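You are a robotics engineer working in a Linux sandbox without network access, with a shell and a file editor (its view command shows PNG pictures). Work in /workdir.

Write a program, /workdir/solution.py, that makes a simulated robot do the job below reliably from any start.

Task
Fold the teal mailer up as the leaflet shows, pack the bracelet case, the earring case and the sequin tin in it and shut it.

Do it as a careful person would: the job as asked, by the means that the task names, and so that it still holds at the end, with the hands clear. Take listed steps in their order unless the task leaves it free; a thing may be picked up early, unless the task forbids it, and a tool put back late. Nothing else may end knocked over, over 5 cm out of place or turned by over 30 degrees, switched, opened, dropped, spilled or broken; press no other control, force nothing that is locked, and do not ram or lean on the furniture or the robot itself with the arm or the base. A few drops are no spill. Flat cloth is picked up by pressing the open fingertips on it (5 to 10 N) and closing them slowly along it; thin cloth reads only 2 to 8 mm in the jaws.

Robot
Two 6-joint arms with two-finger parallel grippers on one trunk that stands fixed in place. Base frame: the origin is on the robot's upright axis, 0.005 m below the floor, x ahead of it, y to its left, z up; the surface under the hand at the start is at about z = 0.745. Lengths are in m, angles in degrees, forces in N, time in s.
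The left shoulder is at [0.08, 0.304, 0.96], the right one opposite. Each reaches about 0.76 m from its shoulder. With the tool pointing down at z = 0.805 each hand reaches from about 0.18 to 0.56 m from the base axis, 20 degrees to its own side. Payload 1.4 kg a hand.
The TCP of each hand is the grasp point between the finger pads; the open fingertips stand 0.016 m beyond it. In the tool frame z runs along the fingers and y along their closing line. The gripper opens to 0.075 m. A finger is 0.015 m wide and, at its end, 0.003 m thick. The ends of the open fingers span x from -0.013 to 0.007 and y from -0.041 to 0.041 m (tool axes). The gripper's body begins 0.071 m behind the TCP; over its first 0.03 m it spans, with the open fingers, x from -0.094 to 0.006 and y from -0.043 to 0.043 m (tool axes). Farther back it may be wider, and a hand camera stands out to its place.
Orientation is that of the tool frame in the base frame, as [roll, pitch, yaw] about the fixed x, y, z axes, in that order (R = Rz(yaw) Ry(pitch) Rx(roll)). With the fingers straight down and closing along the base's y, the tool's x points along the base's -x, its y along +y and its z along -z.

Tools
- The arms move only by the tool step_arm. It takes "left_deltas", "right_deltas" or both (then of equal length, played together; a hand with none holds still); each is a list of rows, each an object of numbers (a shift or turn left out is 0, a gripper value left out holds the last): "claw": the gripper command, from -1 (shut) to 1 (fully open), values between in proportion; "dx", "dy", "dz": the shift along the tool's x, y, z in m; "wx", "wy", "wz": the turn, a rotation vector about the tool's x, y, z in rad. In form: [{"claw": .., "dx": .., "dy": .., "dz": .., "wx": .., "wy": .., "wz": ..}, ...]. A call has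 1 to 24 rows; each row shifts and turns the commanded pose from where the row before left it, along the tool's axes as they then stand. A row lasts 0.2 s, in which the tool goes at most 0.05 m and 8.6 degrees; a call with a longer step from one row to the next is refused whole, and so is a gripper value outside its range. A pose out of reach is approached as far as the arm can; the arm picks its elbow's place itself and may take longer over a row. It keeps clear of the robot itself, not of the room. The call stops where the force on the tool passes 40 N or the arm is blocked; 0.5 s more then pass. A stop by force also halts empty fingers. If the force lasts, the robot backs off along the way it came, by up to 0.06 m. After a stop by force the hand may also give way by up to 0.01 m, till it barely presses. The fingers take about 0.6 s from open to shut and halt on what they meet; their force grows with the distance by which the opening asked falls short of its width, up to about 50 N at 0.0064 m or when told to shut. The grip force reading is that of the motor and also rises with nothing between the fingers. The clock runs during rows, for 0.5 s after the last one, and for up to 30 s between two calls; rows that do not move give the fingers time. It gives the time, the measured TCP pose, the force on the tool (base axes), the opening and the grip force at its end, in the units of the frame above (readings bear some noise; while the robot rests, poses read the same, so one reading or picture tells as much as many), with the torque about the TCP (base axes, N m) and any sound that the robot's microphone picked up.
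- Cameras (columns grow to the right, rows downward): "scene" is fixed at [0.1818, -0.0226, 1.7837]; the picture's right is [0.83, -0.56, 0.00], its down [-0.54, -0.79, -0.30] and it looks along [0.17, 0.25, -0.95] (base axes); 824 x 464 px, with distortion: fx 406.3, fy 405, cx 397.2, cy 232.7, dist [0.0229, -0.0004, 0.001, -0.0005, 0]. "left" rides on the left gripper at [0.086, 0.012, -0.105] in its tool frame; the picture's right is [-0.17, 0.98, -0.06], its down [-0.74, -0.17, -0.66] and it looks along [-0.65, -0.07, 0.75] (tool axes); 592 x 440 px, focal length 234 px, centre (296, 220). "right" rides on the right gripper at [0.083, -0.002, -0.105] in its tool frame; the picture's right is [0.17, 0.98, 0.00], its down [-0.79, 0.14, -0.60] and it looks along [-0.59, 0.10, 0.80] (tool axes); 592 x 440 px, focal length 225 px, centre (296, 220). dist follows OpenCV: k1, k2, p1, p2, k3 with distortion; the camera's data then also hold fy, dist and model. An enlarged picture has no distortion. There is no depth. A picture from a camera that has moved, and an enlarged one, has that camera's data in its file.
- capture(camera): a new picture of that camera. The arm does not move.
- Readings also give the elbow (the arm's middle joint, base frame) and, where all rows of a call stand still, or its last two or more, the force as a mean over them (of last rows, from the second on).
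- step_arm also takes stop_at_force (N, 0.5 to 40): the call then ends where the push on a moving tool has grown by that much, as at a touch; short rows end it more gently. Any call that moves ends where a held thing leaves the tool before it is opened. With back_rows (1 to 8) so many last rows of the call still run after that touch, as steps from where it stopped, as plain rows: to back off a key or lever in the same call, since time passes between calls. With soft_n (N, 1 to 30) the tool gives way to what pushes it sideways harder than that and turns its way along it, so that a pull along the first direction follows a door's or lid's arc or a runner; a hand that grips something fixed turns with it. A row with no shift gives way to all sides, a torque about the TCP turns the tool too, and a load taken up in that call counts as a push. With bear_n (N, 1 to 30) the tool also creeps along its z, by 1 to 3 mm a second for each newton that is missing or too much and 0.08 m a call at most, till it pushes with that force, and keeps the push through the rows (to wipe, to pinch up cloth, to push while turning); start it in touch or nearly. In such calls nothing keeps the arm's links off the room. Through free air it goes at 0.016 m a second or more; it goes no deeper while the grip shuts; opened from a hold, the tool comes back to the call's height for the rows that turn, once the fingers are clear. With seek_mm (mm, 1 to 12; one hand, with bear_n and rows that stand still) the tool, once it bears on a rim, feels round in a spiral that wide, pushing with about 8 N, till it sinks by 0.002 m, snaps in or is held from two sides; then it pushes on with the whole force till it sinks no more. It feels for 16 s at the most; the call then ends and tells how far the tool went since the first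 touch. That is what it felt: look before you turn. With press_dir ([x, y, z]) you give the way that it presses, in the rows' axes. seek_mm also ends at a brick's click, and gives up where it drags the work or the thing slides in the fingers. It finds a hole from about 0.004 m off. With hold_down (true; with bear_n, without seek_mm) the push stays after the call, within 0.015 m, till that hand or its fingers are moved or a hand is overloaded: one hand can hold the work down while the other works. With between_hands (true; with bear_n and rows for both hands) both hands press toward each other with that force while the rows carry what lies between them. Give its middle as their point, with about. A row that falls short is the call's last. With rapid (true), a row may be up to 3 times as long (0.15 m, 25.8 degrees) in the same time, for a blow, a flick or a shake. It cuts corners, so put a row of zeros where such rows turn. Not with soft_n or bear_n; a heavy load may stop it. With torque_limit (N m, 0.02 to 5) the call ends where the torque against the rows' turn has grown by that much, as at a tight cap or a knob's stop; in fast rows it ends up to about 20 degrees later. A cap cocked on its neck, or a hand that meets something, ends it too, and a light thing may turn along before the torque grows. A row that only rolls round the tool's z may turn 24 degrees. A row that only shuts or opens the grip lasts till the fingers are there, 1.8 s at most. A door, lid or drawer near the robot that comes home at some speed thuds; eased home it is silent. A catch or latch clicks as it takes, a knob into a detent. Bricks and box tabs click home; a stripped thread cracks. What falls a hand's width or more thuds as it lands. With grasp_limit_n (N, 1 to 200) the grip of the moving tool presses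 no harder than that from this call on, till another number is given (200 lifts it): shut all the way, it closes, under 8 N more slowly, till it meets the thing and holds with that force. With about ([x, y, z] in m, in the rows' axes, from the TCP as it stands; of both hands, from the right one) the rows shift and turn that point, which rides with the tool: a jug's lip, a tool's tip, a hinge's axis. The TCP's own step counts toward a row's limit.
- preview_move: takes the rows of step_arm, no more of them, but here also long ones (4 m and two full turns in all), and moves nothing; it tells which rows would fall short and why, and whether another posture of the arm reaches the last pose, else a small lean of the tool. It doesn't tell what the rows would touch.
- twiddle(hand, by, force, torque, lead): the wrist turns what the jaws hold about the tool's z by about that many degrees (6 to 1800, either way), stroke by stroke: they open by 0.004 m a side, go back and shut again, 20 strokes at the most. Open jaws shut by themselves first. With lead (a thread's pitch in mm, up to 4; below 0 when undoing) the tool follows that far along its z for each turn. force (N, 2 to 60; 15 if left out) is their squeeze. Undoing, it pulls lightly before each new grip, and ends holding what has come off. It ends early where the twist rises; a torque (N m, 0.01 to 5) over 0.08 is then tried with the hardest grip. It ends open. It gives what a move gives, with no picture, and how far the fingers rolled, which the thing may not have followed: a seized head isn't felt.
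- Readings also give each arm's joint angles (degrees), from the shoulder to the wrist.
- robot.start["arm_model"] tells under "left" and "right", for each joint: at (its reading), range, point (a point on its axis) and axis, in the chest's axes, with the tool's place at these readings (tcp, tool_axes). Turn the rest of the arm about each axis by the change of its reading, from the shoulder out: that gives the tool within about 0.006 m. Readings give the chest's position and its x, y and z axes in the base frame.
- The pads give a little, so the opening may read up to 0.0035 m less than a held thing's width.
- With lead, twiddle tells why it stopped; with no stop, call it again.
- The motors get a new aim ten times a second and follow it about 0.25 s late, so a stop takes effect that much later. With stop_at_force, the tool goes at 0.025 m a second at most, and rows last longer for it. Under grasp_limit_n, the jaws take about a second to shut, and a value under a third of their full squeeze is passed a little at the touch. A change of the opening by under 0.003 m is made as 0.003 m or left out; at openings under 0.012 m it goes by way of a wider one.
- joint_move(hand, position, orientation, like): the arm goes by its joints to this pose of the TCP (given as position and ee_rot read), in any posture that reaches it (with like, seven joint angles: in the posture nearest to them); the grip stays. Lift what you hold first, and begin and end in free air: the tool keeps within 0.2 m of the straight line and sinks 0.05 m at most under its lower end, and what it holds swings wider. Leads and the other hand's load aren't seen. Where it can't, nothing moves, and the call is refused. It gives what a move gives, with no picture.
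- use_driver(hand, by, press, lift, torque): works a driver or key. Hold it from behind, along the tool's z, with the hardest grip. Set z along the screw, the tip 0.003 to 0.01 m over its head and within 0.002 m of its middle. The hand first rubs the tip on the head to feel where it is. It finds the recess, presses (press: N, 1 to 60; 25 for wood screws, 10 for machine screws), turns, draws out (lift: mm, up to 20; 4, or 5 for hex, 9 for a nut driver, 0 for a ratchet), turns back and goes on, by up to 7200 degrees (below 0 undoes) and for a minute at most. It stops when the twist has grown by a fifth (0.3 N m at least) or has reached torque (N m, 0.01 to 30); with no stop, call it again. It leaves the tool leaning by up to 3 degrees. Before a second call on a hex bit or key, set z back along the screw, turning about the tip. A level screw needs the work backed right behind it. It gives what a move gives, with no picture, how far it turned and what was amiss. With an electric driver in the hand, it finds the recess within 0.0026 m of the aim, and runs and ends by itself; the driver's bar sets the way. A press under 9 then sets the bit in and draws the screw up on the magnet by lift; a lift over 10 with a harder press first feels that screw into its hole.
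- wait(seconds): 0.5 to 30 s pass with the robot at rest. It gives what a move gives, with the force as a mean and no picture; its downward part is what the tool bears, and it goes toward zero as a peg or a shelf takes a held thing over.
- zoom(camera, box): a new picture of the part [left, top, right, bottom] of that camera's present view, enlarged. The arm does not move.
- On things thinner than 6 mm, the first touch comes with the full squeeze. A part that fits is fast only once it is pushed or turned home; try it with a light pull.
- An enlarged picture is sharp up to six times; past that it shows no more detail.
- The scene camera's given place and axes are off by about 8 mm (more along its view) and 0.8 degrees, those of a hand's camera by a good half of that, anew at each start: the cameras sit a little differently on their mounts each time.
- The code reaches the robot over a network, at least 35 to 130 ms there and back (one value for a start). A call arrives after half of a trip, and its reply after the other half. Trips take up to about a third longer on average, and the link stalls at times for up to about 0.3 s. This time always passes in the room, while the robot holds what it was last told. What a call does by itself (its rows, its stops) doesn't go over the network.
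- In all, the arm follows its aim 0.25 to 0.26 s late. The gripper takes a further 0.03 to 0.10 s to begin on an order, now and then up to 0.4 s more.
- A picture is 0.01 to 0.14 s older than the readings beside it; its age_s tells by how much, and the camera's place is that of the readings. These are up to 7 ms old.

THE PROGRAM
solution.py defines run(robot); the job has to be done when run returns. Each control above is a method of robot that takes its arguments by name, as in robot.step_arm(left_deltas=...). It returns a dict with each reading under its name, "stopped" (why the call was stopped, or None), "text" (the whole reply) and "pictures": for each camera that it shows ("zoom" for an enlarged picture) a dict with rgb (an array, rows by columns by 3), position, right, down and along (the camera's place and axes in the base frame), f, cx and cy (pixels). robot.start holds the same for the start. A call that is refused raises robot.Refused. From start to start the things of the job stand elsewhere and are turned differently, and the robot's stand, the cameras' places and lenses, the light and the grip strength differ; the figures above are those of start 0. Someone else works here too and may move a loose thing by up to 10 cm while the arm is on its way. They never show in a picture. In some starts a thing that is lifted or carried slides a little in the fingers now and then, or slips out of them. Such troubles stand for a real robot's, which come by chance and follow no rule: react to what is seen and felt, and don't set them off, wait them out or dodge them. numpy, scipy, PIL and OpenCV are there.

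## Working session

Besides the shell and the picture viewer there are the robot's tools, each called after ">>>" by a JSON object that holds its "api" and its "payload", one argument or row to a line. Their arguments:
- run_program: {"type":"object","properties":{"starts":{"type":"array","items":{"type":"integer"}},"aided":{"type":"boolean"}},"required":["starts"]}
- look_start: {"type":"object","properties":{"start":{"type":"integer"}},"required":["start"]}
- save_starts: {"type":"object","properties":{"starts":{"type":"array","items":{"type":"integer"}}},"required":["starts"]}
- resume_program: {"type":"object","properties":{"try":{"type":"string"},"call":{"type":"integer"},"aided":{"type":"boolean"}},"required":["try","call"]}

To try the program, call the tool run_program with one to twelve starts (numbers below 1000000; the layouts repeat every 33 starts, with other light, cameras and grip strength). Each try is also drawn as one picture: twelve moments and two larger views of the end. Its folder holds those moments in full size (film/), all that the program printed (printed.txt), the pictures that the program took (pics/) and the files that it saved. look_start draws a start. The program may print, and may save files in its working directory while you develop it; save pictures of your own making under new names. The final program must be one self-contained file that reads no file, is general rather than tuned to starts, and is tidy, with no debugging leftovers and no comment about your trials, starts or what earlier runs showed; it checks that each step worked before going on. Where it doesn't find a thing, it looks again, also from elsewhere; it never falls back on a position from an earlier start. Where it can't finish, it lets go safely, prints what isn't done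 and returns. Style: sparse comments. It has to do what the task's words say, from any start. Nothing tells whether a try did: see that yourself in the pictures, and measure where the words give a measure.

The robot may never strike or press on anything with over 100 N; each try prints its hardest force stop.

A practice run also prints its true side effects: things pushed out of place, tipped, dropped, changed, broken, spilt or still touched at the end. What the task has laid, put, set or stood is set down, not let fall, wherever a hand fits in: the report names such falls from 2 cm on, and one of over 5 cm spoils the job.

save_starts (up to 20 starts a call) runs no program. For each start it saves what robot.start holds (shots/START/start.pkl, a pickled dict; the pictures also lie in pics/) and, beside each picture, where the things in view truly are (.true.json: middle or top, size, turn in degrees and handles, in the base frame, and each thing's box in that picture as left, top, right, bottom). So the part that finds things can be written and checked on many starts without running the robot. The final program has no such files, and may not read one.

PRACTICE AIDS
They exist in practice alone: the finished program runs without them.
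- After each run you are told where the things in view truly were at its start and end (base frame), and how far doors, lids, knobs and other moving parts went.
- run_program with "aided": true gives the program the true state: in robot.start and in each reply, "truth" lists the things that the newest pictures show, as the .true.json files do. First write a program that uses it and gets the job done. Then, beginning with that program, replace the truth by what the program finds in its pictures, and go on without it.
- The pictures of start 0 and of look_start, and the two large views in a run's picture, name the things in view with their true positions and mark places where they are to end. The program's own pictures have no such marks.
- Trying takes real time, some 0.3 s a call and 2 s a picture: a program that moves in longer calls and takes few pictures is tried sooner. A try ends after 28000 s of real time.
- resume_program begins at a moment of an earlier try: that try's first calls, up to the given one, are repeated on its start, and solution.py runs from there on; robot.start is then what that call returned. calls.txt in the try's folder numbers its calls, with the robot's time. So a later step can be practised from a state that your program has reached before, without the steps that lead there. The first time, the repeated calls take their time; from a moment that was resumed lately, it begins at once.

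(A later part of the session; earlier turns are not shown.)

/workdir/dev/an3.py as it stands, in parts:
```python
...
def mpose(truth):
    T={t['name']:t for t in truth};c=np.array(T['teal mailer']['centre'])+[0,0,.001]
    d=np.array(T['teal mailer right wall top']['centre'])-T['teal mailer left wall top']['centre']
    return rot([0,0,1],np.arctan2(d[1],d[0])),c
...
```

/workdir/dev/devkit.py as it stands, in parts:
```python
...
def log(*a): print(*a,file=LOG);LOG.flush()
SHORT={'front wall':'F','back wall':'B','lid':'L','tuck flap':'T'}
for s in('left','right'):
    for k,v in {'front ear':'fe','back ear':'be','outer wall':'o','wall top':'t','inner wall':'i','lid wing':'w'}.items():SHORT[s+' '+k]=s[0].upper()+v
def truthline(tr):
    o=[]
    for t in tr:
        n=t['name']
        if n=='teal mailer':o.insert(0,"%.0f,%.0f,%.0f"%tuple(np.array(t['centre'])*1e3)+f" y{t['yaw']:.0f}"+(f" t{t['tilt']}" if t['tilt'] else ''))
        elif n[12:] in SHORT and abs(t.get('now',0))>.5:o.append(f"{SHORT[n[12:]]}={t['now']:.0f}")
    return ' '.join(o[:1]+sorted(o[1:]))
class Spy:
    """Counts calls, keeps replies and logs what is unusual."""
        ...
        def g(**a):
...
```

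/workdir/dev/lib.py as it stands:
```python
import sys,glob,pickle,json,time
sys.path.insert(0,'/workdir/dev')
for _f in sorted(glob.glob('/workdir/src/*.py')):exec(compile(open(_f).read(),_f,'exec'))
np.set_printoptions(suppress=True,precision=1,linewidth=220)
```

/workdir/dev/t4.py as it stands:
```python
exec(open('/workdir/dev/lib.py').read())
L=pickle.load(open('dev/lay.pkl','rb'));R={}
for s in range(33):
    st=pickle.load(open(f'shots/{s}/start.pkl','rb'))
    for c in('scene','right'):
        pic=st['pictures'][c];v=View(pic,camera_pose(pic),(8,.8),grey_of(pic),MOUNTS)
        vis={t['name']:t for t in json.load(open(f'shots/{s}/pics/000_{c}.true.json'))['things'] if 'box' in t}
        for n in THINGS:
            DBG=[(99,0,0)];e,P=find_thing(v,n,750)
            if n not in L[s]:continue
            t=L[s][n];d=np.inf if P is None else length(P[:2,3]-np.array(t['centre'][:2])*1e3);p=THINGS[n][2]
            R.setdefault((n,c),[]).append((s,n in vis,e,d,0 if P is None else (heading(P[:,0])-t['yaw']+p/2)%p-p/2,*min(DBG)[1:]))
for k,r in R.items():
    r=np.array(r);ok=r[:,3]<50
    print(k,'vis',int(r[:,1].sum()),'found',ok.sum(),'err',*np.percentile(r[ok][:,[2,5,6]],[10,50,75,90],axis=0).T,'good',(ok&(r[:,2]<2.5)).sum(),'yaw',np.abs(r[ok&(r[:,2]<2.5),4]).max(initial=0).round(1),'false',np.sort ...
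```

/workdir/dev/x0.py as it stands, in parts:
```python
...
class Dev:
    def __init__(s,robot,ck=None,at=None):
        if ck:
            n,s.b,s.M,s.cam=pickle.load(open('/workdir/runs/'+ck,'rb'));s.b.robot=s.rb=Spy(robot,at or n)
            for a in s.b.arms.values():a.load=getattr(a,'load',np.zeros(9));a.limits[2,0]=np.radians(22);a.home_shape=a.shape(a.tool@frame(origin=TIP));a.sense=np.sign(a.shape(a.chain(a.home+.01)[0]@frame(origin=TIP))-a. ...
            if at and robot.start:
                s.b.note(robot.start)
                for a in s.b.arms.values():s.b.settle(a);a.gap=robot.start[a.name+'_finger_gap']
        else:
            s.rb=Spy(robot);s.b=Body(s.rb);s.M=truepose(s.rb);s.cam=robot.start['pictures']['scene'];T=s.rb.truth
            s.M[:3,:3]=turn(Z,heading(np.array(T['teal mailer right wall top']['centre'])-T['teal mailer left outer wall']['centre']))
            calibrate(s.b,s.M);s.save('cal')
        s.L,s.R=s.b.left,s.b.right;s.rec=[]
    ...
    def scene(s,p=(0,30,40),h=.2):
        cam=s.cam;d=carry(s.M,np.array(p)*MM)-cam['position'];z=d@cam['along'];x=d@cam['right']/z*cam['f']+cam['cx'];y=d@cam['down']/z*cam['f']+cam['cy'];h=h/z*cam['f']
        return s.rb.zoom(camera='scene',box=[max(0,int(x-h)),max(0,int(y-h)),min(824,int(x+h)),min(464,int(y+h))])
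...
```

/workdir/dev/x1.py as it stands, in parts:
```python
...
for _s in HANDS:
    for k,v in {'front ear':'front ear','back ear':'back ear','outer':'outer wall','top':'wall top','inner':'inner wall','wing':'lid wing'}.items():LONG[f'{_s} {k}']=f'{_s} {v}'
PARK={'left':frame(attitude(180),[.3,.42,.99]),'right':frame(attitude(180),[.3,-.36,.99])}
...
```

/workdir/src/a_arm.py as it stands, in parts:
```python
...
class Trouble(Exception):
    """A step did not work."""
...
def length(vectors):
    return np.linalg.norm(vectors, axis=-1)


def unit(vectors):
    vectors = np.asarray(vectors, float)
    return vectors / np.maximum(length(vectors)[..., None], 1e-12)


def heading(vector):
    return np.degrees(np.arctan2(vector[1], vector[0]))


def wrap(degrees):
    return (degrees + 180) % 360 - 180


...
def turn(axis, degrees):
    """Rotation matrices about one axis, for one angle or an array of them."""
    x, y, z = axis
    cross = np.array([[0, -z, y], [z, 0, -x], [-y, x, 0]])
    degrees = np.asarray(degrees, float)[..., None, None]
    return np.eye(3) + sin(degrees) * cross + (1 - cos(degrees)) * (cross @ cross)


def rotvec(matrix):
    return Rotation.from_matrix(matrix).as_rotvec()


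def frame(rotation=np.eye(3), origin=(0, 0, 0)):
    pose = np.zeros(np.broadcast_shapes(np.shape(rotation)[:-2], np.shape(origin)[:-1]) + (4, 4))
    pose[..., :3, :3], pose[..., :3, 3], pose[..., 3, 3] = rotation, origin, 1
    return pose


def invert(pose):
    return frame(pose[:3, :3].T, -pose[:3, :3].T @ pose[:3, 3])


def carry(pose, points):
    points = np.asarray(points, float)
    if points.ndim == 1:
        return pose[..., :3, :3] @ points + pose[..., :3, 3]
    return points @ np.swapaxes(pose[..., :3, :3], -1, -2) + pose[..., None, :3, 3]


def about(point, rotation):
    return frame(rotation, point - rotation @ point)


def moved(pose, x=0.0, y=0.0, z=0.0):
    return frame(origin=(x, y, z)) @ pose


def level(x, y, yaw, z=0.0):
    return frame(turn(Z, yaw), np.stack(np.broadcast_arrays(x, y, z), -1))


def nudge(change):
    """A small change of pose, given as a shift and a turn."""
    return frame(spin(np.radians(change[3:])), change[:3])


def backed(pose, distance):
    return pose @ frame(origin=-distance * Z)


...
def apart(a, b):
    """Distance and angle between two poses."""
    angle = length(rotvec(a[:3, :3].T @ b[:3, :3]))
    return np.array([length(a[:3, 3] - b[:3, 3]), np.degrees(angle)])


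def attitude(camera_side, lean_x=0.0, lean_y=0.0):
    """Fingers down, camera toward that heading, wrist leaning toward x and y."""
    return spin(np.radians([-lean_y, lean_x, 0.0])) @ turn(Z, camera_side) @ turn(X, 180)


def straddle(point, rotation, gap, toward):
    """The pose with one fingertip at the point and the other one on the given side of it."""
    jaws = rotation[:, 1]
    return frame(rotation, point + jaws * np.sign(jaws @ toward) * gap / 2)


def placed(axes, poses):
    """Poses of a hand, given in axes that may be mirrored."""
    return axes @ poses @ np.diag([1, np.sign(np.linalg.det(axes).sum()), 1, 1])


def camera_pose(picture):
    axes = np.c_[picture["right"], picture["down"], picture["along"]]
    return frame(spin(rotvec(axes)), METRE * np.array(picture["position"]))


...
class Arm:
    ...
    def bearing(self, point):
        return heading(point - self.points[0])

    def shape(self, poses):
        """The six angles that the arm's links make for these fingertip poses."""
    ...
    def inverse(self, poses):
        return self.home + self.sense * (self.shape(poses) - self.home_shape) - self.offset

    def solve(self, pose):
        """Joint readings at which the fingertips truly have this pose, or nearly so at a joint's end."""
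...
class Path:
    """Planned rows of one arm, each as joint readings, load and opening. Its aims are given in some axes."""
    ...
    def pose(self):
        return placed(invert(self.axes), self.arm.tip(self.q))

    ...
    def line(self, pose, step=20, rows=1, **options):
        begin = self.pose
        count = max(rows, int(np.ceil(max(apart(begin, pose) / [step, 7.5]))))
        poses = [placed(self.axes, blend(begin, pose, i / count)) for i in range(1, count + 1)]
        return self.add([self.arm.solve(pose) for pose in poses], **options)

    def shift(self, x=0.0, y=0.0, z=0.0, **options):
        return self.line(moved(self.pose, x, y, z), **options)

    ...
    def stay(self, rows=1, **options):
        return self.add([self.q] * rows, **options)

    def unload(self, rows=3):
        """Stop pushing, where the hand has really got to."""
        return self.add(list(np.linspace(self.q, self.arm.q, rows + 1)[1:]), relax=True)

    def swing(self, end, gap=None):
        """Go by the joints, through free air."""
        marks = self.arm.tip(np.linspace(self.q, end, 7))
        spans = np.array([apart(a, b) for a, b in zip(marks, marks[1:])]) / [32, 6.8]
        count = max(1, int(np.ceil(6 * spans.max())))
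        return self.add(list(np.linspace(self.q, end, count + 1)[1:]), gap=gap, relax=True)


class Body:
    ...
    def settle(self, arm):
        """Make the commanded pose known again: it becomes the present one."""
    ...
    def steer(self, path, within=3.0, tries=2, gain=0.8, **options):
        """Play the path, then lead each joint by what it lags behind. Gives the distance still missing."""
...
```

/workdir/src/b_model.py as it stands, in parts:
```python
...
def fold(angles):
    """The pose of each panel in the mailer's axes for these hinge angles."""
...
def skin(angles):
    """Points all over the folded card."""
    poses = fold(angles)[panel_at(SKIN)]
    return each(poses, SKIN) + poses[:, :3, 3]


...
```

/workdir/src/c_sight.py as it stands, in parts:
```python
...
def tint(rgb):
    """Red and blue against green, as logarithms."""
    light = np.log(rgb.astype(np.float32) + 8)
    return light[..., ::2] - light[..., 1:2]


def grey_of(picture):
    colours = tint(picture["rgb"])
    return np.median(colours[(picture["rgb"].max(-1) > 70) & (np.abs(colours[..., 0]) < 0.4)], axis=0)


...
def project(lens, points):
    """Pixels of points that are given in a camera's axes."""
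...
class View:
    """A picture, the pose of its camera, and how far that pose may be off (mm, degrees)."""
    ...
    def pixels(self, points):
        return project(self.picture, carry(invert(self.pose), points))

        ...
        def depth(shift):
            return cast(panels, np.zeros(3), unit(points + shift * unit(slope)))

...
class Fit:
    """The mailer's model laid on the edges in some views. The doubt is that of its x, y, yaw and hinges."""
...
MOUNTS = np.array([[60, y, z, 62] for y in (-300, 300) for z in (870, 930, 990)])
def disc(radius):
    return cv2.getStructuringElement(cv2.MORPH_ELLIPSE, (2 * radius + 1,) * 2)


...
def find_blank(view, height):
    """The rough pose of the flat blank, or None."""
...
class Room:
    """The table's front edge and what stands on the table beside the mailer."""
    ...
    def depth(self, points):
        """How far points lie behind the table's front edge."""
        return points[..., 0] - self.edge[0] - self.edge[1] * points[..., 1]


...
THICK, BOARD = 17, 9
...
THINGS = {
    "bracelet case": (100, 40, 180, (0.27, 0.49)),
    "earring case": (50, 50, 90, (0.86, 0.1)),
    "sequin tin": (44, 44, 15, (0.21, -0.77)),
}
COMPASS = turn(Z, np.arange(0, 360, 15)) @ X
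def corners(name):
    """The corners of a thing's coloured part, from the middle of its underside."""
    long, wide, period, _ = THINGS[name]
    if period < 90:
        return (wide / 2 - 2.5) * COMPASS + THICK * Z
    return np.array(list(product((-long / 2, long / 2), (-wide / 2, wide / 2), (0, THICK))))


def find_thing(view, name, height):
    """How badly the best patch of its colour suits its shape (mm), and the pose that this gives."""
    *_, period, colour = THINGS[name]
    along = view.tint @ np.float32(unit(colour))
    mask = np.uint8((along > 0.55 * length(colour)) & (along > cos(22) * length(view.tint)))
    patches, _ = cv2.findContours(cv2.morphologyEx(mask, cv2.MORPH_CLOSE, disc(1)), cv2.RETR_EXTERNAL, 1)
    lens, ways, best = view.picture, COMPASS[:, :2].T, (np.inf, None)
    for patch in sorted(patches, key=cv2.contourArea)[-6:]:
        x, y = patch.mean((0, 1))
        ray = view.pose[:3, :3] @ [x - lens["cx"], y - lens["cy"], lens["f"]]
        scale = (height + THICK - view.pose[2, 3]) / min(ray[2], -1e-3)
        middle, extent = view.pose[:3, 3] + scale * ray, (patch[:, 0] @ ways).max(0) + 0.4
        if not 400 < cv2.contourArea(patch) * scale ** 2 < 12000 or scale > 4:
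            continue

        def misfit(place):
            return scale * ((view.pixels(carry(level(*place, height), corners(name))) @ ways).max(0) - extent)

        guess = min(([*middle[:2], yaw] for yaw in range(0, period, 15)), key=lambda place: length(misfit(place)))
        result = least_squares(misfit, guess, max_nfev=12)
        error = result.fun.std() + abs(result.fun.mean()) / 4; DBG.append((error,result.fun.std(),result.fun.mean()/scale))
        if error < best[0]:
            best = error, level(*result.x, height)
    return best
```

```bash
cd /workdir && python3 - <<'E'
s=open('src/c_sight.py').read()
s=s.replace('''    mask = np.uint8((along > 0.55 * length(colour)) & (along > cos(22) * length(view.tint)))
    patches, _ = cv2.findContours(cv2.morphologyEx(mask, cv2.MORPH_CLOSE, disc(1)), cv2.RETR_EXTERNAL, 1)
    lens, ways, best = view.picture, COMPASS[:, :2].T, (np.inf, None)
''','''    lens, ways, best = view.picture, COMPASS[:, :2].T, (np.inf, None)
    mask = np.uint8((along > 0.45 * length(colour)) & (along > cos(28) * length(view.tint)))
    mask = cv2.morphologyEx(mask, cv2.MORPH_CLOSE, disc(1 + int(4 * lens["f"] / (view.pose[2, 3] - height))))
    patches, _ = cv2.findContours(mask, cv2.RETR_EXTERNAL, cv2.CHAIN_APPROX_NONE)
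''')
open('src/c_sight.py','w').write(s)
E
python3 dev/t4.py; cat > dev/t5.py <<'E'
exec(open('/workdir/dev/lib.py').read())
T=[];DBG=[]
for n in THINGS:
  for s in range(0,33,2):
    st=pickle.load(open(f'shots/{s}/start.pkl','rb'));pic=st['pictures']['right'];v=View(pic,camera_pose(pic),(8,.8),grey_of(pic),MOUNTS)
    for t in json.load(open(f'shots/{s}/pics/000_right.true.json'))['things']:
        if t['name']==n and 'box' in t:
            col=THINGS[n][3];al=v.tint@unit(col);m=(al>.45*length(col))&(al>cos(28)*length(v.tint))
            im=pic['rgb'][...,::-1].copy();im2=im.copy();im2[m]=(255,255,0);e,P=find_thing(v,n,750)
            if P is not None:cv2.polylines(im2,[cv2.convexHull(np.int32(v.pixels(carry(P,corners(n))).round()))],True,(0,0,255))
            l,tp,r,b=t['box'];h=int(max(r-l,b-tp)*1.3)
            T.append(np.vstack([cv2.resize(cv2.getRectSubPix(i,(h,h),((l+r)/2,(tp+b)/2)),(100,100)) for i in(im,im2)]))
T+=[T[0]*0]*(-len(T)%17)
cv2.imwrite('dev/a.png',np.vstack([np.hstack(T[i:i+17]) for i in range(0,len(T),17)]))
E
python3 dev/t5.py
```

```text
('bracelet case', 'scene') vis 32 found 32 err [1.4 2.  2.3 3.2] [0.8 1.1 1.4 2.3] [0.9 1.4 1.6 2. ] good 27 yaw 3.0 false [inf]
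('earring case', 'scene') vis 30 found 29 err [1.7 2.7 4.7 6.9] [1.1 1.6 2.4 5.2] [1.2 2.  3.  4.2] good 12 yaw 3.0 false [inf inf inf inf]
('sequin tin', 'scene') vis 32 found 27 err [0.6 0.8 1.1 1.2] [0.3 0.5 0.5 0.8] [0.1 0.6 1.  1.2] good 26 yaw 6.7 false [ 3.1 23.4  inf  inf  inf]
('bracelet case', 'right') vis 33 found 33 err [1.2 2.5 3.2 6. ] [0.9 1.6 2.  4.1] [0.5 2.4 3.  4.5] good 16 yaw 6.0 false []
('earring case', 'right') vis 32 found 32 err [1.5 2.5 3.1 3.4] [1.  1.6 1.9 2.2] [1.6 2.4 3.  3.8] good 15 yaw 4.7 false [inf]
('sequin tin', 'right') vis 33 found 25 err [0.7 1.1 1.9 2.2] [0.3 0.6 1.3 1.8] [-0.2  1.2  1.9  2.3] good 23 yaw 7.4 false [ 2.8  5.7 18.9  inf  inf]
```

View /workdir/dev/a.png

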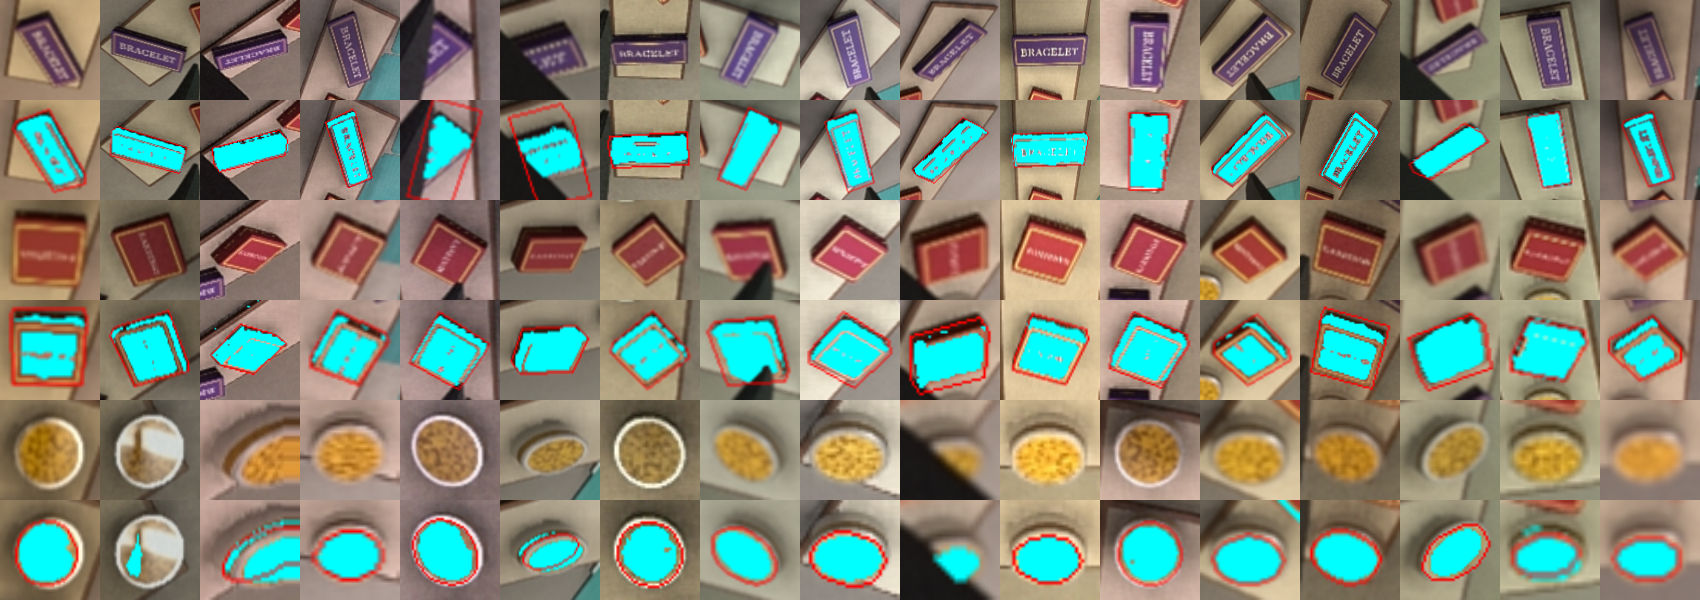

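```bash
cd /workdir && sed -i 's/; DBG.append.*$//; s/(0.86, 0.1))/(0.86, 0.03))/; s/(-wide \/ 2, wide \/ 2), (0, THICK))/(-wide \/ 2, wide \/ 2), (4, THICK))/' src/c_sight.py && cat > src/d_plan.py <<'E'


# ---------------------------------------------------------------- watching

FLAT = np.r_[15, 15, 3, np.full(len(HINGES), 0.01)]
DRIFT = np.r_[8, 8, 3, np.full(len(HINGES), 4.0)]


class Watcher(Body):
    """What the robot knows of the mailer, the things and the room.

    Work on one side of the mailer is described in axes in which that side is the right one.
    """

    def __init__(self, robot):
        super().__init__(robot)
        self.scene = robot.start["pictures"]["scene"]
        self.greys = {name: grey_of(picture) for name, picture in robot.start["pictures"].items()}
        self.scene_error = np.eye(4)
        self.box = self.room = None
        self.angles, self.doubt = dict.fromkeys(HINGES, 0.0), FLAT.copy()
        self.things, self.side = {}, "right"

    @property
    def mirror(self):
        return np.diag([SIGN[self.side], 1.0, 1, 1])

    @property
    def axes(self):
        return self.box @ self.mirror

    def part(self, name):
        return name if name in PANELS else f"{self.side} {name.replace('_', ' ')}"

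    def angle(self, name):
        return self.angles[self.part(name)]

    def spot(self, name, u, v, outside=0.0, **angles):
        """Where a point of the blank, so far off its outer face, gets to with these hinge angles."""
        poses = fold(self.angles | {self.part(hinge): angle for hinge, angle in angles.items()})
        return carry(self.mirror @ poses[NAMES.index(self.part(name))] @ self.mirror, [u, v, -outside])

    def expect(self, doubt, **angles):
        for name, angle in angles.items():
            self.angles[self.part(name)] = angle
            self.doubt[3 + HINGES.index(self.part(name))] = doubt

    def robot_balls(self, margin):
        return np.vstack([MOUNTS] + [np.c_[arm.balls(arm.q, self.opening(arm)), RADII + margin]
                                     for arm in self.arms.values()])

    def hand_view(self, arm, doubt=(0.5, 0.15)):
        picture = self.robot.capture(camera=arm.name)["pictures"][arm.name]
        return View(picture, arm.tip() @ arm.eye, doubt, self.greys[arm.name], self.robot_balls(2))

    def scene_view(self, points=None, doubt=(2, 0.15)):
        """A picture from the scene camera, enlarged round the points if any are given."""
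        if points is None:
            picture = self.robot.capture(camera="scene")["pictures"]["scene"]
        else:
            pixels = project(self.scene, carry(invert(self.scene_error @ camera_pose(self.scene)), points))
            size = np.array(self.scene["rgb"].shape[1::-1])
            box = np.r_[np.clip(pixels.min(0) - 25, 0, size - 80), np.clip(pixels.max(0) + 25, 80, size)]
            picture = self.robot.zoom(camera="scene", box=box.astype(int).tolist())["pictures"]["zoom"]
        return View(picture, self.scene_error @ camera_pose(picture), doubt, self.greys["scene"],
                    self.robot_balls(4 + doubt[0]))

    def look(self, *arms):
        """Find the mailer's pose and folds anew, trusting the first hand's camera the most."""
        views = [self.hand_view(arm, doubt) for arm, doubt in zip(arms, [(0.5, 0.15), (1.5, 0.4)])]
        views.append(self.scene_view(carry(self.box, skin(self.angles))))
        fit = Fit(views, self.box, self.angles, np.hypot(self.doubt, DRIFT))
        self.box, self.angles, self.doubt = fit.box, fit.angles, fit.doubt
        return fit


# ---------------------------------------------------------------- planning

HOME = (410, 110, -90)
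HAND = slice(2 * len(FINGER) + len(PALM))
LINKS = slice(HAND.stop, None)
LEGS = np.linspace(0, 1, 11)


def lack(room, wanted):
    return np.maximum(wanted - room, 0) ** 2


def clearance(tree, points, radii=0):
    return np.minimum(tree.query(points, distance_upper_bound=100)[0], 100) - radii


def spacing(balls, others):
    """The free room round each ball of one arm up to the other arm."""
    return (length(balls[..., None, :] - others[..., None, :, :]) - RADII).min(-1) - RADII


def place_of(pose):
    return np.r_[pose[:2, 3], heading(pose[:, 0])]


class Planner(Watcher):
    """Free ways for the arms, and places for the mailer at which they can work on it."""

    def __init__(self, robot):
        super().__init__(robot)
        self.chance = np.random.default_rng(0)

    def path(self, arm):
        return Path(arm, self.axes)

    def right_limit(self):
        """How far to the right a hand is known to have room."""
        return min([-300] + [pose[1, 3] - 130 for pose in self.things.values()])

    def hazard(self, arm, postures, card, bulk):
        other = self.other(arm)
        balls = arm.balls(postures, max(arm.gap, 40))
        radii = RADII + bulk * (RADII == RADII[0])
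        room = np.min([clearance(card, balls, radii), clearance(self.room.obstacles, balls, radii),
                       balls[..., 2] - radii - self.box[2, 3], balls[..., 1] - radii - self.right_limit() + 100,
                       spacing(balls, other.balls(other.goal, other.gap))], 0)
        return lack(room, 32).max(-1) + 10 * lack(arm.ease(arm.tip(postures)), 3)

    def travel(self, arm, pose, gap=None, bulk=0):
        """Take the hand to a pose in the base frame, round whatever is in the way."""
        end = arm.solve(pose)
        card = cKDTree(carry(self.box, skin(self.angles)))
        route = np.linspace(arm.goal, end, 4)
        lifted = [[arm.goal, *(arm.inverse(moved(stop, z=lift)) for stop in (arm.tip(arm.goal), pose)), end]
                  for lift in (40, 80, 130)]
        routes = np.array([route, *lifted])
        for spread in (25, 20, 15, 10, 6, 4, 0):
            routes[:, 1:3] = np.clip(routes[:, 1:3], *arm.limits.T)
            postures = np.linspace(routes[:, :-1], routes[:, 1:], 7, axis=2).reshape(len(routes), -1, 6)
            steps = length(np.diff(arm.balls(postures, OPEN), axis=1)).max(-1)
            hazard = self.hazard(arm, postures, card, bulk)
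            route = routes[np.argmin((steps * (20 + hazard[:, 1:] + hazard[:, :-1])).sum(1))]
            if hazard[0].max() <= hazard[0, [0, -1]].max() + 1 and spread == 25:
                break
            scatter = self.chance.normal(size=(40, 4, 6)) * self.chance.random((40, 4, 1)) * [[0], [1], [1], [0]]
            routes = np.array([route, *(route + spread * scatter)])
        self.play(Path(arm).swing(route[1]).swing(route[2], gap).swing(end))

    def park(self, arm):
        point = np.array([290, 560 if arm is self.left else max(self.right_limit(), -450), self.box[2, 3] + 235])
        pose = frame(attitude(arm.bearing(point) + 180), point)
        if apart(arm.tip(arm.goal), pose)[0] > 20:
            self.travel(arm, pose)

    def crowding(self, boxes):
        """What speaks against the mailer lying at these poses."""
        close = lack(clearance(self.room.obstacles, carry(boxes, skin(self.angles)[::2])), 20).sum(-1) / 25
        floor = carry(boxes, np.c_[PANELS["floor"][3], np.zeros(4)])
        return close + lack(self.room.depth(floor), 5).max(-1) / 60

    def strain(self, plan, boxes):
        """How near to its limits a plan takes the arms, with the mailer at these poses."""
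        return sum(lack(arm.ease(boxes[..., None, :, :] @ poses), 7).max(-1) / 3 for arm, poses in plan.items())

    def risk(self, plan, boxes):
        """How near a plan takes the arms to the table's edge, the room, the mailer and each other."""
        card, total, bodies = cKDTree(skin(self.angles)), 0, []
        for arm, poses in plan.items():
            tips = boxes[:, None] @ poses
            balls = arm.balls(arm.inverse(tips), 40)
            links = (balls[:, :, LINKS] - boxes[:, None, None, :3, 3]) @ boxes[:, None, :3, :3]
            total += (lack(self.room.depth(tips[..., :3, 3]), 55) * (poses[:, 2, 3] < 3)).max(1) / 15
            total += lack(clearance(self.room.obstacles, balls, RADII), 15).max((1, 2)) / 8
            total += lack(clearance(card, links, RADII[LINKS]), 12).max((1, 2)) / 12
            bodies.append(balls)
        if len(bodies) == 2:
            worker, holder = bodies[0], bodies[1][:, :1]
            total += lack(np.minimum(spacing(worker, holder), spacing(holder, worker))[..., LINKS], 20).max((1, 2)) / 12
        return total

    def grips(self):
        """The ways to take hold of the mailer, each with the hand's pose."""
        if self.angles["front"] < 14:
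            ways = product(self.arms.values(), (-130, 0, 130), range(0, 360, 45))
            return [(partial(self.drag, arm, pose), arm, pose, 0) for arm, u, camera in ways
                    for pose in [frame(attitude(camera), (u, 0, 2))]]
        ways = product(self.arms.values(), (-45, -25, 25, 45), (0, 180), (0, -12, 12, -24, 24))
        return [(partial(self.tow, arm, *way), arm, self.on_front(*way), abs(way[2]) / 12) for arm, *way in ways]

    def haulage(self, goal):
        """The cheapest way to bring the mailer to a place: its cost and its stages."""
        begin, grips = place_of(self.box), self.grips()
        straight = begin + np.outer(LEGS, np.r_[goal[:2] - begin[:2], wrap(goal[2] - begin[2])])
        bows = np.vstack([np.zeros(3), 35 * COMPASS[::3], 80 * COMPASS[::3]])
        routes = straight + sin(180 * LEGS)[:, None] * bows[:, None]
        boxes = level(*np.moveaxis(routes, -1, 0), self.box[2, 3])
        crowding = self.crowding(boxes)
        cost = np.maximum(np.diff(crowding), 0).sum(1) + length(bows) / 40
        strain = np.array([extra + self.strain({arm: np.array([pose, backed(pose, 50)])}, boxes)
                           for _, arm, pose, extra in grips])
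        choices = []
        for stages in ([slice(None)], [slice(6), slice(5, None)]):
            worst = [strain[..., stage].max(-1) for stage in stages]
            total = cost + sum(4 + part.min(0) for part in worst)
            best = total.argmin()
            choices.append((total[best], [partial(grips[part[:, best].argmin()][0], boxes[best, stage])
                                          for part, stage in zip(worst, stages)]))
        return min(choices, key=lambda choice: choice[0])

    def station(self, plan, variants, home=HOME):
        """Choose among the variants of a step, first moving the mailer where that helps.

        A variant is its cost, its side and the plan's arguments. The plan gives each arm's key poses.
        """
        for moves_left in (3, 2, 1, 0):
            places = self.chance.uniform((280, -100, -130), (540, 440, 130), (6000, 3)) + np.multiply(home, Z)
            places[::2] = self.chance.normal(home, (45, 90, 25), (3000, 3))
            places[0] = place_of(self.box)
            if self.angles["front"] < 14:
                places[:, 2] = places[0, 2]
            boxes = level(*places.T, self.box[2, 3])
            cost = (length(places[:, :2] - home[:2]) / 150) ** 2 + (wrap(places[:, 2] - home[2]) / 25) ** 2
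            cost += self.crowding(boxes)
            fair = np.r_[0, np.argsort(cost)[:1500]]
            choices = []
            for extra, self.side, *arguments in variants:
                poses = {arm: placed(self.mirror, np.array(keys)) for arm, keys in plan(*arguments).items()}
                total = extra + cost[fair] + self.strain(poses, boxes[fair])
                few = np.r_[0, np.argsort(total)[:80]]
                total = total[few] + self.risk(poses, boxes[fair[few]])
                choices += [(value, index, self.side, arguments) for value, index in zip(total, fair[few])]
            choices.sort(key=lambda choice: choice[0])
            staying, _, self.side, arguments = next(choice for choice in choices if choice[1] == 0)
            best, stages = staying - 2, []
            for value, index, *_ in choices[:24:2] * bool(moves_left):
                if value + 4 < best:
                    extra, way = self.haulage(places[index])
                    if value + extra < best:
                        best, stages = value + extra, way
            self.report(staying, best, stages, arguments)
            if not stages:
                return arguments
            self.side = "right"
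            for stage in stages:
                stage()

    def report(self, *_):
        pass

    def approach(self, *aims):
        """Bring each hand to its pose and opening, and see that the mailer still lies as it did."""
        arms = [arm for arm, _, _ in aims]
        self.park(self.other(arms[0]))
        for arm, pose, gap in aims:
            self.travel(arm, placed(self.axes, pose), gap)
        before = self.box
        self.look(*arms)
        if np.any(apart(before, self.box) > [15, 8]):
            raise Trouble("the mailer has moved")

    def follow(self, arm, poses, **options):
        for pose in poses:
            self.steer(self.path(arm).line(pose, **{"rows": 2} | options), tries=1)

    def press_on(self, arm, pose, force):
        self.play(self.path(arm).line(moved(pose, z=8), 10).line(pose, 3).stay().stay(4, force=-force * Z))

    def lift_off(self, arm, height=80):
        self.play(self.path(arm).unload().back(12, rows=2).shift(z=height))

    def drag(self, arm, pose, boxes, force=11):
        """Slide the flat blank under the open fingertips."""
        self.approach((arm, moved(pose, z=50), OPEN))
        self.press_on(arm, pose, force)
        path = Path(arm)
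        for before, after in zip(boxes, boxes[1:]):
            path.line(after @ pose, 12, force=force * (0.6 * unit((after - before)[:3, 3]) - Z))
        self.steer(path)
        self.play(Path(arm).line(arm.tip(), rows=3, force=-force * Z).shift(z=3, rows=3, relax=True).shift(z=60))
        self.box = boxes[-1]
        self.doubt[:3] = 15, 15, 8
        self.look(arm)

    def on_front(self, u, camera, lean, angle=None):
        """The pose in which the jaws hold the front wall by its faces."""
        slope = max(62, self.angles["front"])
        point = turn(X, -(angle or slope)) @ [u, -np.interp(slope, [62, 85], [41, 37]), 0] - 61.5 * Y
        return frame(turn(X, 90 - slope) @ attitude(camera, lean), point)

    def take_front(self, arm, *way):
        """Grip the front wall; the hand stands just over it."""
        wall = self.angles["front"]
        slope = max(62, wall)
        slack = 22 * sin(slope - wall)
        around = moved(self.on_front(*way, wall), 0, -sin(slope) * slack / 2, 1.5 - cos(slope) * slack / 2)
        self.steer(self.path(arm).line(backed(around, 34), 12), within=1.5)
        self.play(self.path(arm).line(around, 7))
        self.play(self.path(arm).stay(gap=slack + 3).line(self.on_front(*way), rows=5, gap=0).stay(2),
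                  grasp_limit_n=30)

    def leave_front(self, arm):
        self.play(self.path(arm).unload(2).stay(2, gap=32 if self.angles["front"] > 62 else 60).back(50),
                  grasp_limit_n=200)

    def tow(self, arm, u, camera, lean, boxes):
        """Slide the mailer by its front wall."""
        self.approach((arm, backed(self.on_front(u, camera, lean, self.angles["front"]), 60), 32))
        self.take_front(arm, u, camera, lean)
        held = moved(invert(self.box) @ arm.tip(), z=2)
        path = Path(arm)
        for before, after in zip(boxes, boxes[1:]):
            path.line(after @ held, 12, rows=1 + int(apart(before, after)[1] / 4))
        try:
            self.steer(path)
        finally:
            self.box = level(*place_of(arm.tip() @ invert(held)), self.box[2, 3])
            self.doubt[:3] = 12, 12, 6
        self.leave_front(arm)
        self.look(arm)
E
cat > src/e_job.py <<'E'


# --------------------------------------------------------------------- job

SIDEWAYS = (380, 180, 5)
# Views of the blank for calibration: roll, lean ahead and aside, distance ahead, height.
OUTLOOKS = [(-80, -10, 0, 0, 100), (-30, -30, 20, 40, 130), (0, 0, 0, -20, 85), (30, -25, -20, 80, 120),
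            (80, -15, 0, 0, 100)]
# Each thing's place in the mailer, and the hand's camera side, tilt to the front and range of leans there.
SLOTS = {
    "bracelet case": (-27, 27, 0, 20, (12, 20)),
    "earring case": (53, 20, 0, 20, (-5, 20)),
    "sequin tin": (-24, -18, 270, 0, (20, 22)),
}


class Job(Planner):
    def survey(self):
        """Find the blank, then use its known outline to learn how the arms and cameras truly stand."""
        views = [self.scene_view(doubt=(10, 0.8))]
        rough = find_blank(views[0], 745)
        if rough is None:
            raise Trouble("the mailer is not in sight")
        self.box = Fit(views, rough, self.angles, FLAT).box
        self.room = Room(views, self.box, [])
        sightings = []
        for arm in (self.left, self.right):
            self.park(self.other(arm))
            aim = carry(self.box, [40 + 40 * arm.sign, 0, 0])
            for roll, ahead, aside, distance, height in OUTLOOKS:
                points = [(distance - short, 0, height) for short in range(0, 500, 20)]
                poses = frame(turn(Z, arm.bearing(aim)), aim) @ frame(attitude(180 + roll, ahead, aside), points)
                self.travel(arm, poses[np.argmax(np.minimum(arm.ease(poses), 3))], OPEN)
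                fit = Fit([self.hand_view(arm, (10, 3))], self.box, self.angles, 1.5 * FLAT)
                if fit.matched > 60 and fit.share > 0.6:
                    sightings.append((arm, arm.q, invert(fit.box) @ fit.cameras[0]))
            views.append(self.scene_view(doubt=(10, 0.8)))
        self.calibrate(sightings)
        self.park(self.right)
        close = self.scene_view(carry(self.box, SKIN), (10, 0.8))
        fit = Fit([close], self.box, self.angles, FLAT)
        change = self.box @ invert(fit.box) @ fit.cameras[0] @ invert(close.pose)
        self.scene_error = change @ self.scene_error
        for view in views:
            view.pose = change @ view.pose
        views.append(self.scene_view())
        for name in THINGS:
            self.note_thing(name, views)
        self.room = Room(views, self.box, [pose[:3, 3] for pose in self.things.values()])

    def calibrate(self, sightings):
        """Fit each joint's offset, each hand camera's seat and the blank's pose to the sightings."""
        if min(sum(arm is seer for seer, _, _ in sightings) for arm in self.arms.values()) < 3:
            raise Trouble("the hand cameras do not see the mailer well enough")
        box, eyes = self.box, {arm: arm.eye for arm in self.arms.values()}
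        doubt = np.r_[25, 25, 12, 3, ([0.85] * 4 + [2.3] * 2 + [3] * 3 + [0.3] * 3) * 2]

        def misfit(state):
            self.box = box @ level(*state[:2], state[3], state[2])
            for (arm, eye), own in zip(eyes.items(), state[4:].reshape(2, 12)):
                arm.offset, arm.eye = own[:6].copy(), eye @ nudge(own[6:])
            errors = [invert(arm.tip(q)) @ self.box @ camera @ invert(arm.eye) for arm, q, camera in sightings]
            return np.concatenate([np.r_[error[:3, 3] / 0.7, np.degrees(rotvec(error[:3, :3])) / 0.2]
                                   for error in errors] + [state / doubt])

        misfit(least_squares(misfit, 0 * doubt, x_scale=doubt, loss="soft_l1").x)

    def note_thing(self, name, views):
        error, pose = min((find_thing(view, name, self.box[2, 3] - HALF_CARD + BOARD) for view in views),
                          key=lambda found: found[0])
        if error < 4.5:
            self.things[name] = pose
        return error < 4.5

    def lift_flap(self, side, flap, places, roll, home=None):
        """Start a flat flap: press down inside its hinge and outside its edge, squeeze, and roll inward."""
        _, hinge, outward, outline = PANELS.get(flap) or PANELS["right " + flap]
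        self.side = side
        before = self.angle(flap)
        width = (max(np.array(outline) @ outward[:2]) - hinge) * cos(before)
        inset = min(10, 72.5 - width)

        def pose(camera, along, height, lean, gap=width + inset):
            point = (hinge - inset) * outward + along * np.cross(Z, outward) + height * Z
            return straddle(point, attitude(heading(outward) + camera, *(-lean * outward[:2])), gap, outward)

        def plan(arm, camera, along, roll):
            return {arm: [pose(camera, along, *key) for key in ((2, -2.5), (45, -2.5), (2, roll - 2))]}

        variants = [(short / 2, side, arm, camera, along, roll - short)
                    for arm, camera, along, short in product(self.arms.values(), (90, -90), places, (0, 7))]
        arm, camera, along, roll = self.station(plan, variants, home or place_of(self.box))
        pose = partial(pose, camera, along)
        self.approach((arm, pose(45, -2.5, OPEN), OPEN))
        self.steer(self.path(arm).line(pose(9, -2.5, OPEN), 10), within=1, tries=4)
        self.play(self.path(arm).line(pose(2, -2.5, OPEN), 3).stay().stay(4, force=-26 * Z))
        path = self.path(arm).line(pose(2, 1.5), rows=8, gap=width)
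        for lean in np.arange(7.5, roll, 7):
            path.line(pose(2, lean), 30)
        self.play(path, grasp_limit_n=13)
        self.play(self.path(arm).line(pose(2, lean - 18), rows=3)
                  .line(pose(2, lean - 18, OPEN), rows=2, gap=OPEN, force=-8 * Z))
        self.play(self.path(arm).line(pose(10, 0, OPEN), rows=5, relax=True).shift(z=55), grasp_limit_n=200)
        self.expect(12, **{flap: max(before, 18)})
        self.look(arm)

    def on_wall(self, wall, u, angle, lean, tilt, reach):
        """A pose with the shut fingertips on the outside of the front or back wall."""
        way = PANELS[wall][2][1]
        outside = np.interp(angle, [100, 150], [4, 1.5]) + max(0, 10 * sin(67 - angle))
        point = self.spot(wall, u, way * (61.5 + np.interp(angle, [84, 110], [reach, 50])), outside, **{wall: angle})
        return frame(turn(X, -way * lean) @ attitude(0, tilt), point)

    def crease(self, arm, wall, pose, goal=156):
        """Press a wall far down over the floor, and let it rise slowly so that it stays upright."""
        way = PANELS[wall][2][1]
        for count in range(14):
            _, v, z = carry(invert(self.box), arm.tip()[:3, 3])
            angle, force = heading([way * v - 61.5, z]), 14 + min(0.6 * count, 4)
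            if count and angle > goal - 2:
                break
            self.play(self.path(arm).line(pose(np.clip(angle + 3, 143, goal)), rows=5,
                                          force=-force * (0.15 * way * Y + Z)))
        path = self.path(arm).line(pose(148), rows=5, force=(0, -way, -3))
        for angle in (135, 120, 108, 98, 90, 83, 76, 68):
            path.line(pose(angle), rows=3, relax=True)
        self.play(path.shift(0, 40 * way, 40))
        self.expect(8, **{wall: 88})
        self.expect(15, **{f"{side} {wall} ear": -25 for side in SIGN})

    def raise_back(self):
        """Lift the lid by its tuck flap, work the fingertips down under it, and push the back wall over."""
        hook = turn(X, -40) @ attitude(0, 15)
        hold = frame(turn(X, 48) @ attitude(0), (30, -40, 2))

        def under_tuck(wall):
            bend = min(wall, 11 + 0.43 * (wall - 11))
            lid, tuck = max(0.8 * bend, 11 + (0.8 * bend - 11) / 0.43), self.angle("tuck") + 0.27 * bend
            point = self.spot("tuck", 30, 283.5, 4 + max(0, 15 * sin(60 - wall - lid - tuck)),
                              back=wall, lid=lid, tuck=tuck)
            return frame(hook, np.maximum(point, [-np.inf, -np.inf, 3.5]))

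        def pose(angle):
            return self.on_wall("back", 30, angle, np.interp(angle, [88, 140], [40, 28]), 12, 62)

        def plan(arm):
            return {arm: [moved(under_tuck(0), 0, 36, 40), *map(under_tuck, (0, 46)), *map(pose, (84, 156))],
                    self.other(arm): [hold, moved(hold, z=70)]}

        arm, = self.station(plan, [(0, side, arm) for side, arm in self.arms.items()], SIDEWAYS)
        holder = self.other(arm)
        flat = self.angle("back") < 60
        first = moved(under_tuck(0), 0, 36, 40) if flat else moved(pose(self.angle("back")), y=35)
        self.approach((arm, first, NARROW), (holder, moved(hold, z=70), 8))
        self.press_on(holder, hold, 14)
        if flat:
            self.steer(self.path(arm).line(moved(under_tuck(0), 0, 33, 1), 10), within=1, tries=3)
            self.steer(self.path(arm).line(under_tuck(0), 5))
            self.follow(arm, map(under_tuck, (2, 4, 7, 10, 14, 19, 25, 32, 39, 46)), rows=1, step=12)
            self.follow(arm, [frame(hook, self.spot("lid", 30, v, 4, back=wall, lid=lid)) for v, wall, lid in
                              ((251, 52, 28), (221, 58, 24), (191, 64, 20), (161, 70, 16), (141, 76, 14))], step=10)
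            self.steer(self.path(arm).stay())
        self.follow(arm, map(pose, np.linspace(84, 137, 7)))
        self.crease(arm, "back", pose)
        self.expect(10, lid=-6)
        self.lift_off(holder)
        self.look(holder)

    def raise_front(self):
        hold = frame(attitude(0, -5, -3), (-148, 26, 2))

        def pose(angle):
            return self.on_wall("front", -22, angle, np.interp(angle, [80, 140], [38, 30]), 5, 53)

        def plan(arm):
            return {arm: [moved(pose(30), 0, -25, 40), moved(pose(30), y=-15), pose(90), pose(156)],
                    self.other(arm): [hold, moved(hold, z=60)]}

        arm, = self.station(plan, [(0, side, arm) for side, arm in self.arms.items()])
        holder = self.other(arm)
        self.approach((arm, moved(pose(self.angle("front")), 0, -25, 40), NARROW), (holder, moved(hold, z=60), 50))
        self.press_on(holder, hold, 22)
        begin = self.angle("front")
        self.steer(self.path(arm).line(moved(pose(begin), y=-15), 10), within=1, tries=3)
        self.follow(arm, map(pose, np.linspace(begin + 3, 137, int((137 - begin) / 9))))
        self.crease(arm, "front", pose)
        self.lift_off(holder, 50)
        self.look(arm)

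    def fold_ear(self, side, end):
        """Turn an ear in, with the other hand holding the far outer wall down."""
        holds = [(frame(attitude(180, -28), (-135, -14, 2)), 70), (frame(attitude(0, -5, -3), (-148, 26, 2)), 50)]
        arm, pose = self.arms[side], self.on_back_ear if end == "back" else self.on_front_ear
        holder = self.other(arm)

        def entry(skew):
            begin = self.angle(end + "_ear")
            return moved(pose(begin, 16), 50, 0, 80) if end == "back" else pose(begin, None, 60, skew)

        def plan(hold, _, skew):
            keys = [pose(angle) for angle in np.linspace(self.angle(end + "_ear") + skew, 160, 6)]
            return {arm: [entry(skew), *keys], holder: [hold, moved(hold, z=60)]}

        skews = (0,) if end == "back" else (0, 12, 24, 36)
        hold, gap, skew = self.station(plan, [(skew / 8, side, *hold, skew) for hold in holds for skew in skews])
        self.approach((arm, entry(skew), NARROW if end == "back" else 45), (holder, moved(hold, z=60), gap))
        self.press_on(holder, hold, 22)
        self.push_back_ear(arm) if end == "back" else self.turn_front_ear(arm, skew)
        self.expect(12, **{end + "_ear": 84})
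        self.lift_off(holder, 50)
        self.look(arm)

    def on_back_ear(self, angle, outside=0):
        marks = [0, 30, 55, 78, 95, 115, 160]
        stance = [np.interp(angle, marks, values) for values in (
            [-90, -92, -95, -75, -40, -18, -5], [40, 40, 36, 27, 25, 25, 25], [-8, -16, -28, -36, -32, -25, -24])]
        wall = np.interp(angle, [0, 40], [self.angle("back"), 83])
        return frame(attitude(*stance), self.spot("back_ear", 140.3, 75.5, 6 + outside, back_ear=angle, back=wall))

    def push_back_ear(self, arm):
        pose, begin = self.on_back_ear, self.angle("back_ear")
        self.steer(self.path(arm).line(pose(begin, 16), 12))
        self.follow(arm, map(pose, [*np.linspace(begin + 5, 158, int((158 - begin) / 15)), 158]))
        path = self.path(arm)
        for angle in (140, 125, 110, 98, 88, 78, 65):
            path.line(pose(angle), rows=2, relax=True)
        self.play(path.shift(40, -30, 80))

    def on_front_ear(self, angle, wall=84, above=0, skew=0):
        wall = wall or self.angle("front")
        return frame(turn(X, 90 - wall) @ turn(Z, angle + skew) @ attitude(180, -15),
                     self.spot("front_ear", 133.3, -96.5 - above, front_ear=angle, front=wall))

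    def turn_front_ear(self, arm, skew):
        pose, begin = self.on_front_ear, self.angle("front_ear")
        self.steer(self.path(arm).line(pose(begin, None, 35, skew)))
        self.steer(self.path(arm).line(pose(begin, None, 0, skew), 10))
        self.play(self.path(arm).stay(gap=16).line(pose(begin + skew, None), rows=4, gap=0).stay(2), grasp_limit_n=15)
        for angles in np.split(np.linspace(begin + skew, 160, 19)[1:], 3):
            path = self.path(arm)
            for angle in angles:
                path.line(pose(angle))
            self.steer(path, tries=1)
        path = self.path(arm)
        for angle in np.linspace(160, 90, 14):
            path.line(pose(angle, 85), relax=True)
        self.play(path.stay(3, gap=30))
        self.play(self.path(arm).line(pose(90, 85, 55)), grasp_limit_n=200)

    def on_inner(self, outer, inner, slope, reach, outside=0):
        """The pose in which the jaws hold the inner wall by its faces."""
        return frame(turn(Y, 90 - slope) @ attitude(270, 0, -20),
                     self.spot("inner", 168 + reach, -14, outside, outer=outer, top=0, inner=inner))

    def over_top(self, yaw, outer, top, inner, outside=0):
        """A pose with the fingers' sloping edges lying level over the side wall."""
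        return frame(turn(Z, yaw) @ attitude(180, 46),
                     self.spot("inner", 181, -5, outside + 5, outer=outer, top=top, inner=inner))

    def astride(self, outer, bend, lean):
        """The pose and opening with one finger on the outer wall and one on the inner wall."""
        top = np.interp(bend, [80, 150, 165, 180], [45, 85, 85, 62])
        point = self.spot("inner", 212, -18, 1.5, outer=90, top=top, inner=bend - top)
        gap = (100.5 - point[0]) / cos(lean)
        pose = straddle(point, turn(Y, lean) @ attitude(270, 0, -20), gap, X)
        return about(98.2 * X, turn(Y, 90 - outer)) @ pose, gap

    def fold_side(self, side):
        """Raise a side wall and roll its inner wall over the ears till the tabs click into the floor."""
        arm = self.arms[side]
        holder = self.other(arm)
        if self.locked:
            hold, gap, force = frame(attitude(270, 0, -20), (-95, -12, 42)), 30, 16
        else:
            hold, gap, force = frame(attitude(180, -28), (-45, -2, 2)), 60, 22
        over = moved(hold, z=95 - hold[2, 3])

        def plan(yaw):
            grip = self.on_inner(0, 20, 50, 46)
            return {arm: [backed(grip, 60), grip, self.on_inner(97, 7, 104, 46), self.over_top(yaw, 45, 0, 15, 12),
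                          self.over_top(yaw, 90, 90, 0), self.astride(45, 95, 7)[0], self.astride(90, 150, -6)[0],
                          self.on_side(18, 47)],
                    holder: [hold, over]}

        yaw, = self.station(plan, [(abs(yaw) / 12, side, yaw) for yaw in range(-24, 25, 8)])
        flat = self.angle("outer") < 30
        first = backed(self.on_inner(0, self.angle("inner"), 50, 46), 70) if flat else self.over_top(yaw, 50, 0, 0, 50)
        self.approach((arm, first, 24), (holder, over, gap))
        if self.locked:
            self.steer(self.path(holder).line(moved(hold, z=35)))
            self.steer(self.path(holder).line(hold, 8))
            self.play(self.path(holder).stay(4, gap=5).stay(3, force=-force * Z))
        else:
            self.press_on(holder, hold, force)
        if flat:
            self.raise_side(arm)
        self.flatten_top(arm, partial(self.over_top, yaw))
        self.lock_side(arm, holder)

    def raise_side(self, arm):
        inner = self.angle("inner") + self.angle("top")
        reach = np.interp(inner, [12, 28], [54, 42])
        slack = (62 - reach) * sin(50 - inner)
        around = self.on_inner(self.angle("outer"), inner, 50, reach, slack / 2 - 2)
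        self.steer(self.path(arm).line(backed(around, 28), 12), within=1.5, tries=3)
        self.steer(self.path(arm).line(around, 7))
        self.play(self.path(arm).stay(gap=slack + 2).line(self.on_inner(8, 42, 50, reach), rows=5, gap=0).stay(2),
                  grasp_limit_n=20)
        for outer in np.linspace(18, 97, 8):
            slope = np.interp(outer, [8, 40, 97], [50, 75, 104])
            self.follow(arm, [self.on_inner(outer, slope - outer, slope, reach)])
        path = self.path(arm)
        for outer in (85, 70, 55, 45):
            path.line(self.on_inner(outer, 15, outer + 15, reach), relax=True)
        self.play(path.stay(2, gap=24).back(35).shift(35, 0, 10), grasp_limit_n=200)
        self.expect(10, outer=45, inner=12)

    def flatten_top(self, arm, pose):
        """Crease the narrow top of a side wall by pressing it down on the ears."""
        self.travel(arm, placed(self.axes, moved(pose(self.angle("outer"), 0, 12, 12), 30, 0, 30)), 25)
        self.look(arm)
        outer, bend = self.angle("outer"), self.angle("inner") + self.angle("top")
        if outer < 25:
            raise Trouble("the side wall has not come up")
        self.steer(self.path(arm).line(pose(outer, 0, bend, 12)))
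        stages = [(outer + (90 - outer) * share, bend + 20 * share) for share in np.linspace(0.25, 1, 4)]
        self.follow(arm, [pose(angle, (total - bend) / 5, total - (total - bend) / 5)
                          for angle, total in stages + [(90, 65), (90, 85)]])
        for share in (0.3, 0.6, 1):
            self.play(self.path(arm).line(pose(90, 13 + 77 * share, 77 - 77 * share), rows=4,
                                          force=(-4, 0, -27 * share)))
        self.play(self.path(arm).stay(10).stay(38, force=(-2, 0, -27)))
        self.play(self.path(arm).unload(4).shift(10, 0, 20, rows=3).shift(70, rows=5).shift(10, 0, 30))
        self.expect(8, outer=50, top=50, inner=42)

    @staticmethod
    def on_side(lean, height):
        return frame(turn(Y, -lean) @ attitude(270, 0, -20), (95.5, -18, height))

    def lock_side(self, arm, holder):
        pose, gap = self.astride(self.angle("outer") - 6, 95, 7)
        self.travel(arm, placed(self.axes, backed(pose, 50)), gap + 6)
        self.look(arm)
        begin = self.angle("outer")
        pose, gap = self.astride(begin - 6, 95, 7)
        self.steer(self.path(arm).line(backed(pose, 20)))
        self.play(self.path(arm).line(pose, 7))
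        for outer in np.linspace(begin + 8, 90, 4):
            pose, gap = self.astride(outer, 90, np.interp(outer, [begin, 90], [9, 18]))
            self.follow(arm, [pose], gap=gap)
        self.clicked = False
        path = self.path(arm)
        for bend in (105, 120, 135, 150, 160, 170, 180):
            pose, gap = self.astride(90, bend, np.interp(bend, [90, 150, 180], [18, -6, 0]))
            path.line(pose, rows=2, gap=gap - 2, force=-3 * sin(bend) * Z)
        self.play(path.stay(3, gap=0), grasp_limit_n=35)
        path = self.path(holder).unload().stay(3, gap=max(holder.gap, 35))
        self.play(path.shift(z=105 - path.pose[2, 3]))
        self.expect(12, outer=90, top=76, inner=103)
        self.park(holder)
        if not self.clicked:
            self.play(self.path(arm).stay(2, gap=15, relax=True).line(self.on_side(0, 48), rows=4).stay(2))
            self.play(self.path(arm).stay(3, gap=0))
        for lean in (6, 12, 18, 24):
            if not self.clicked:
                self.play(self.path(arm).line(self.on_side(lean, 47), rows=4, force=-12 * Z).stay(2))
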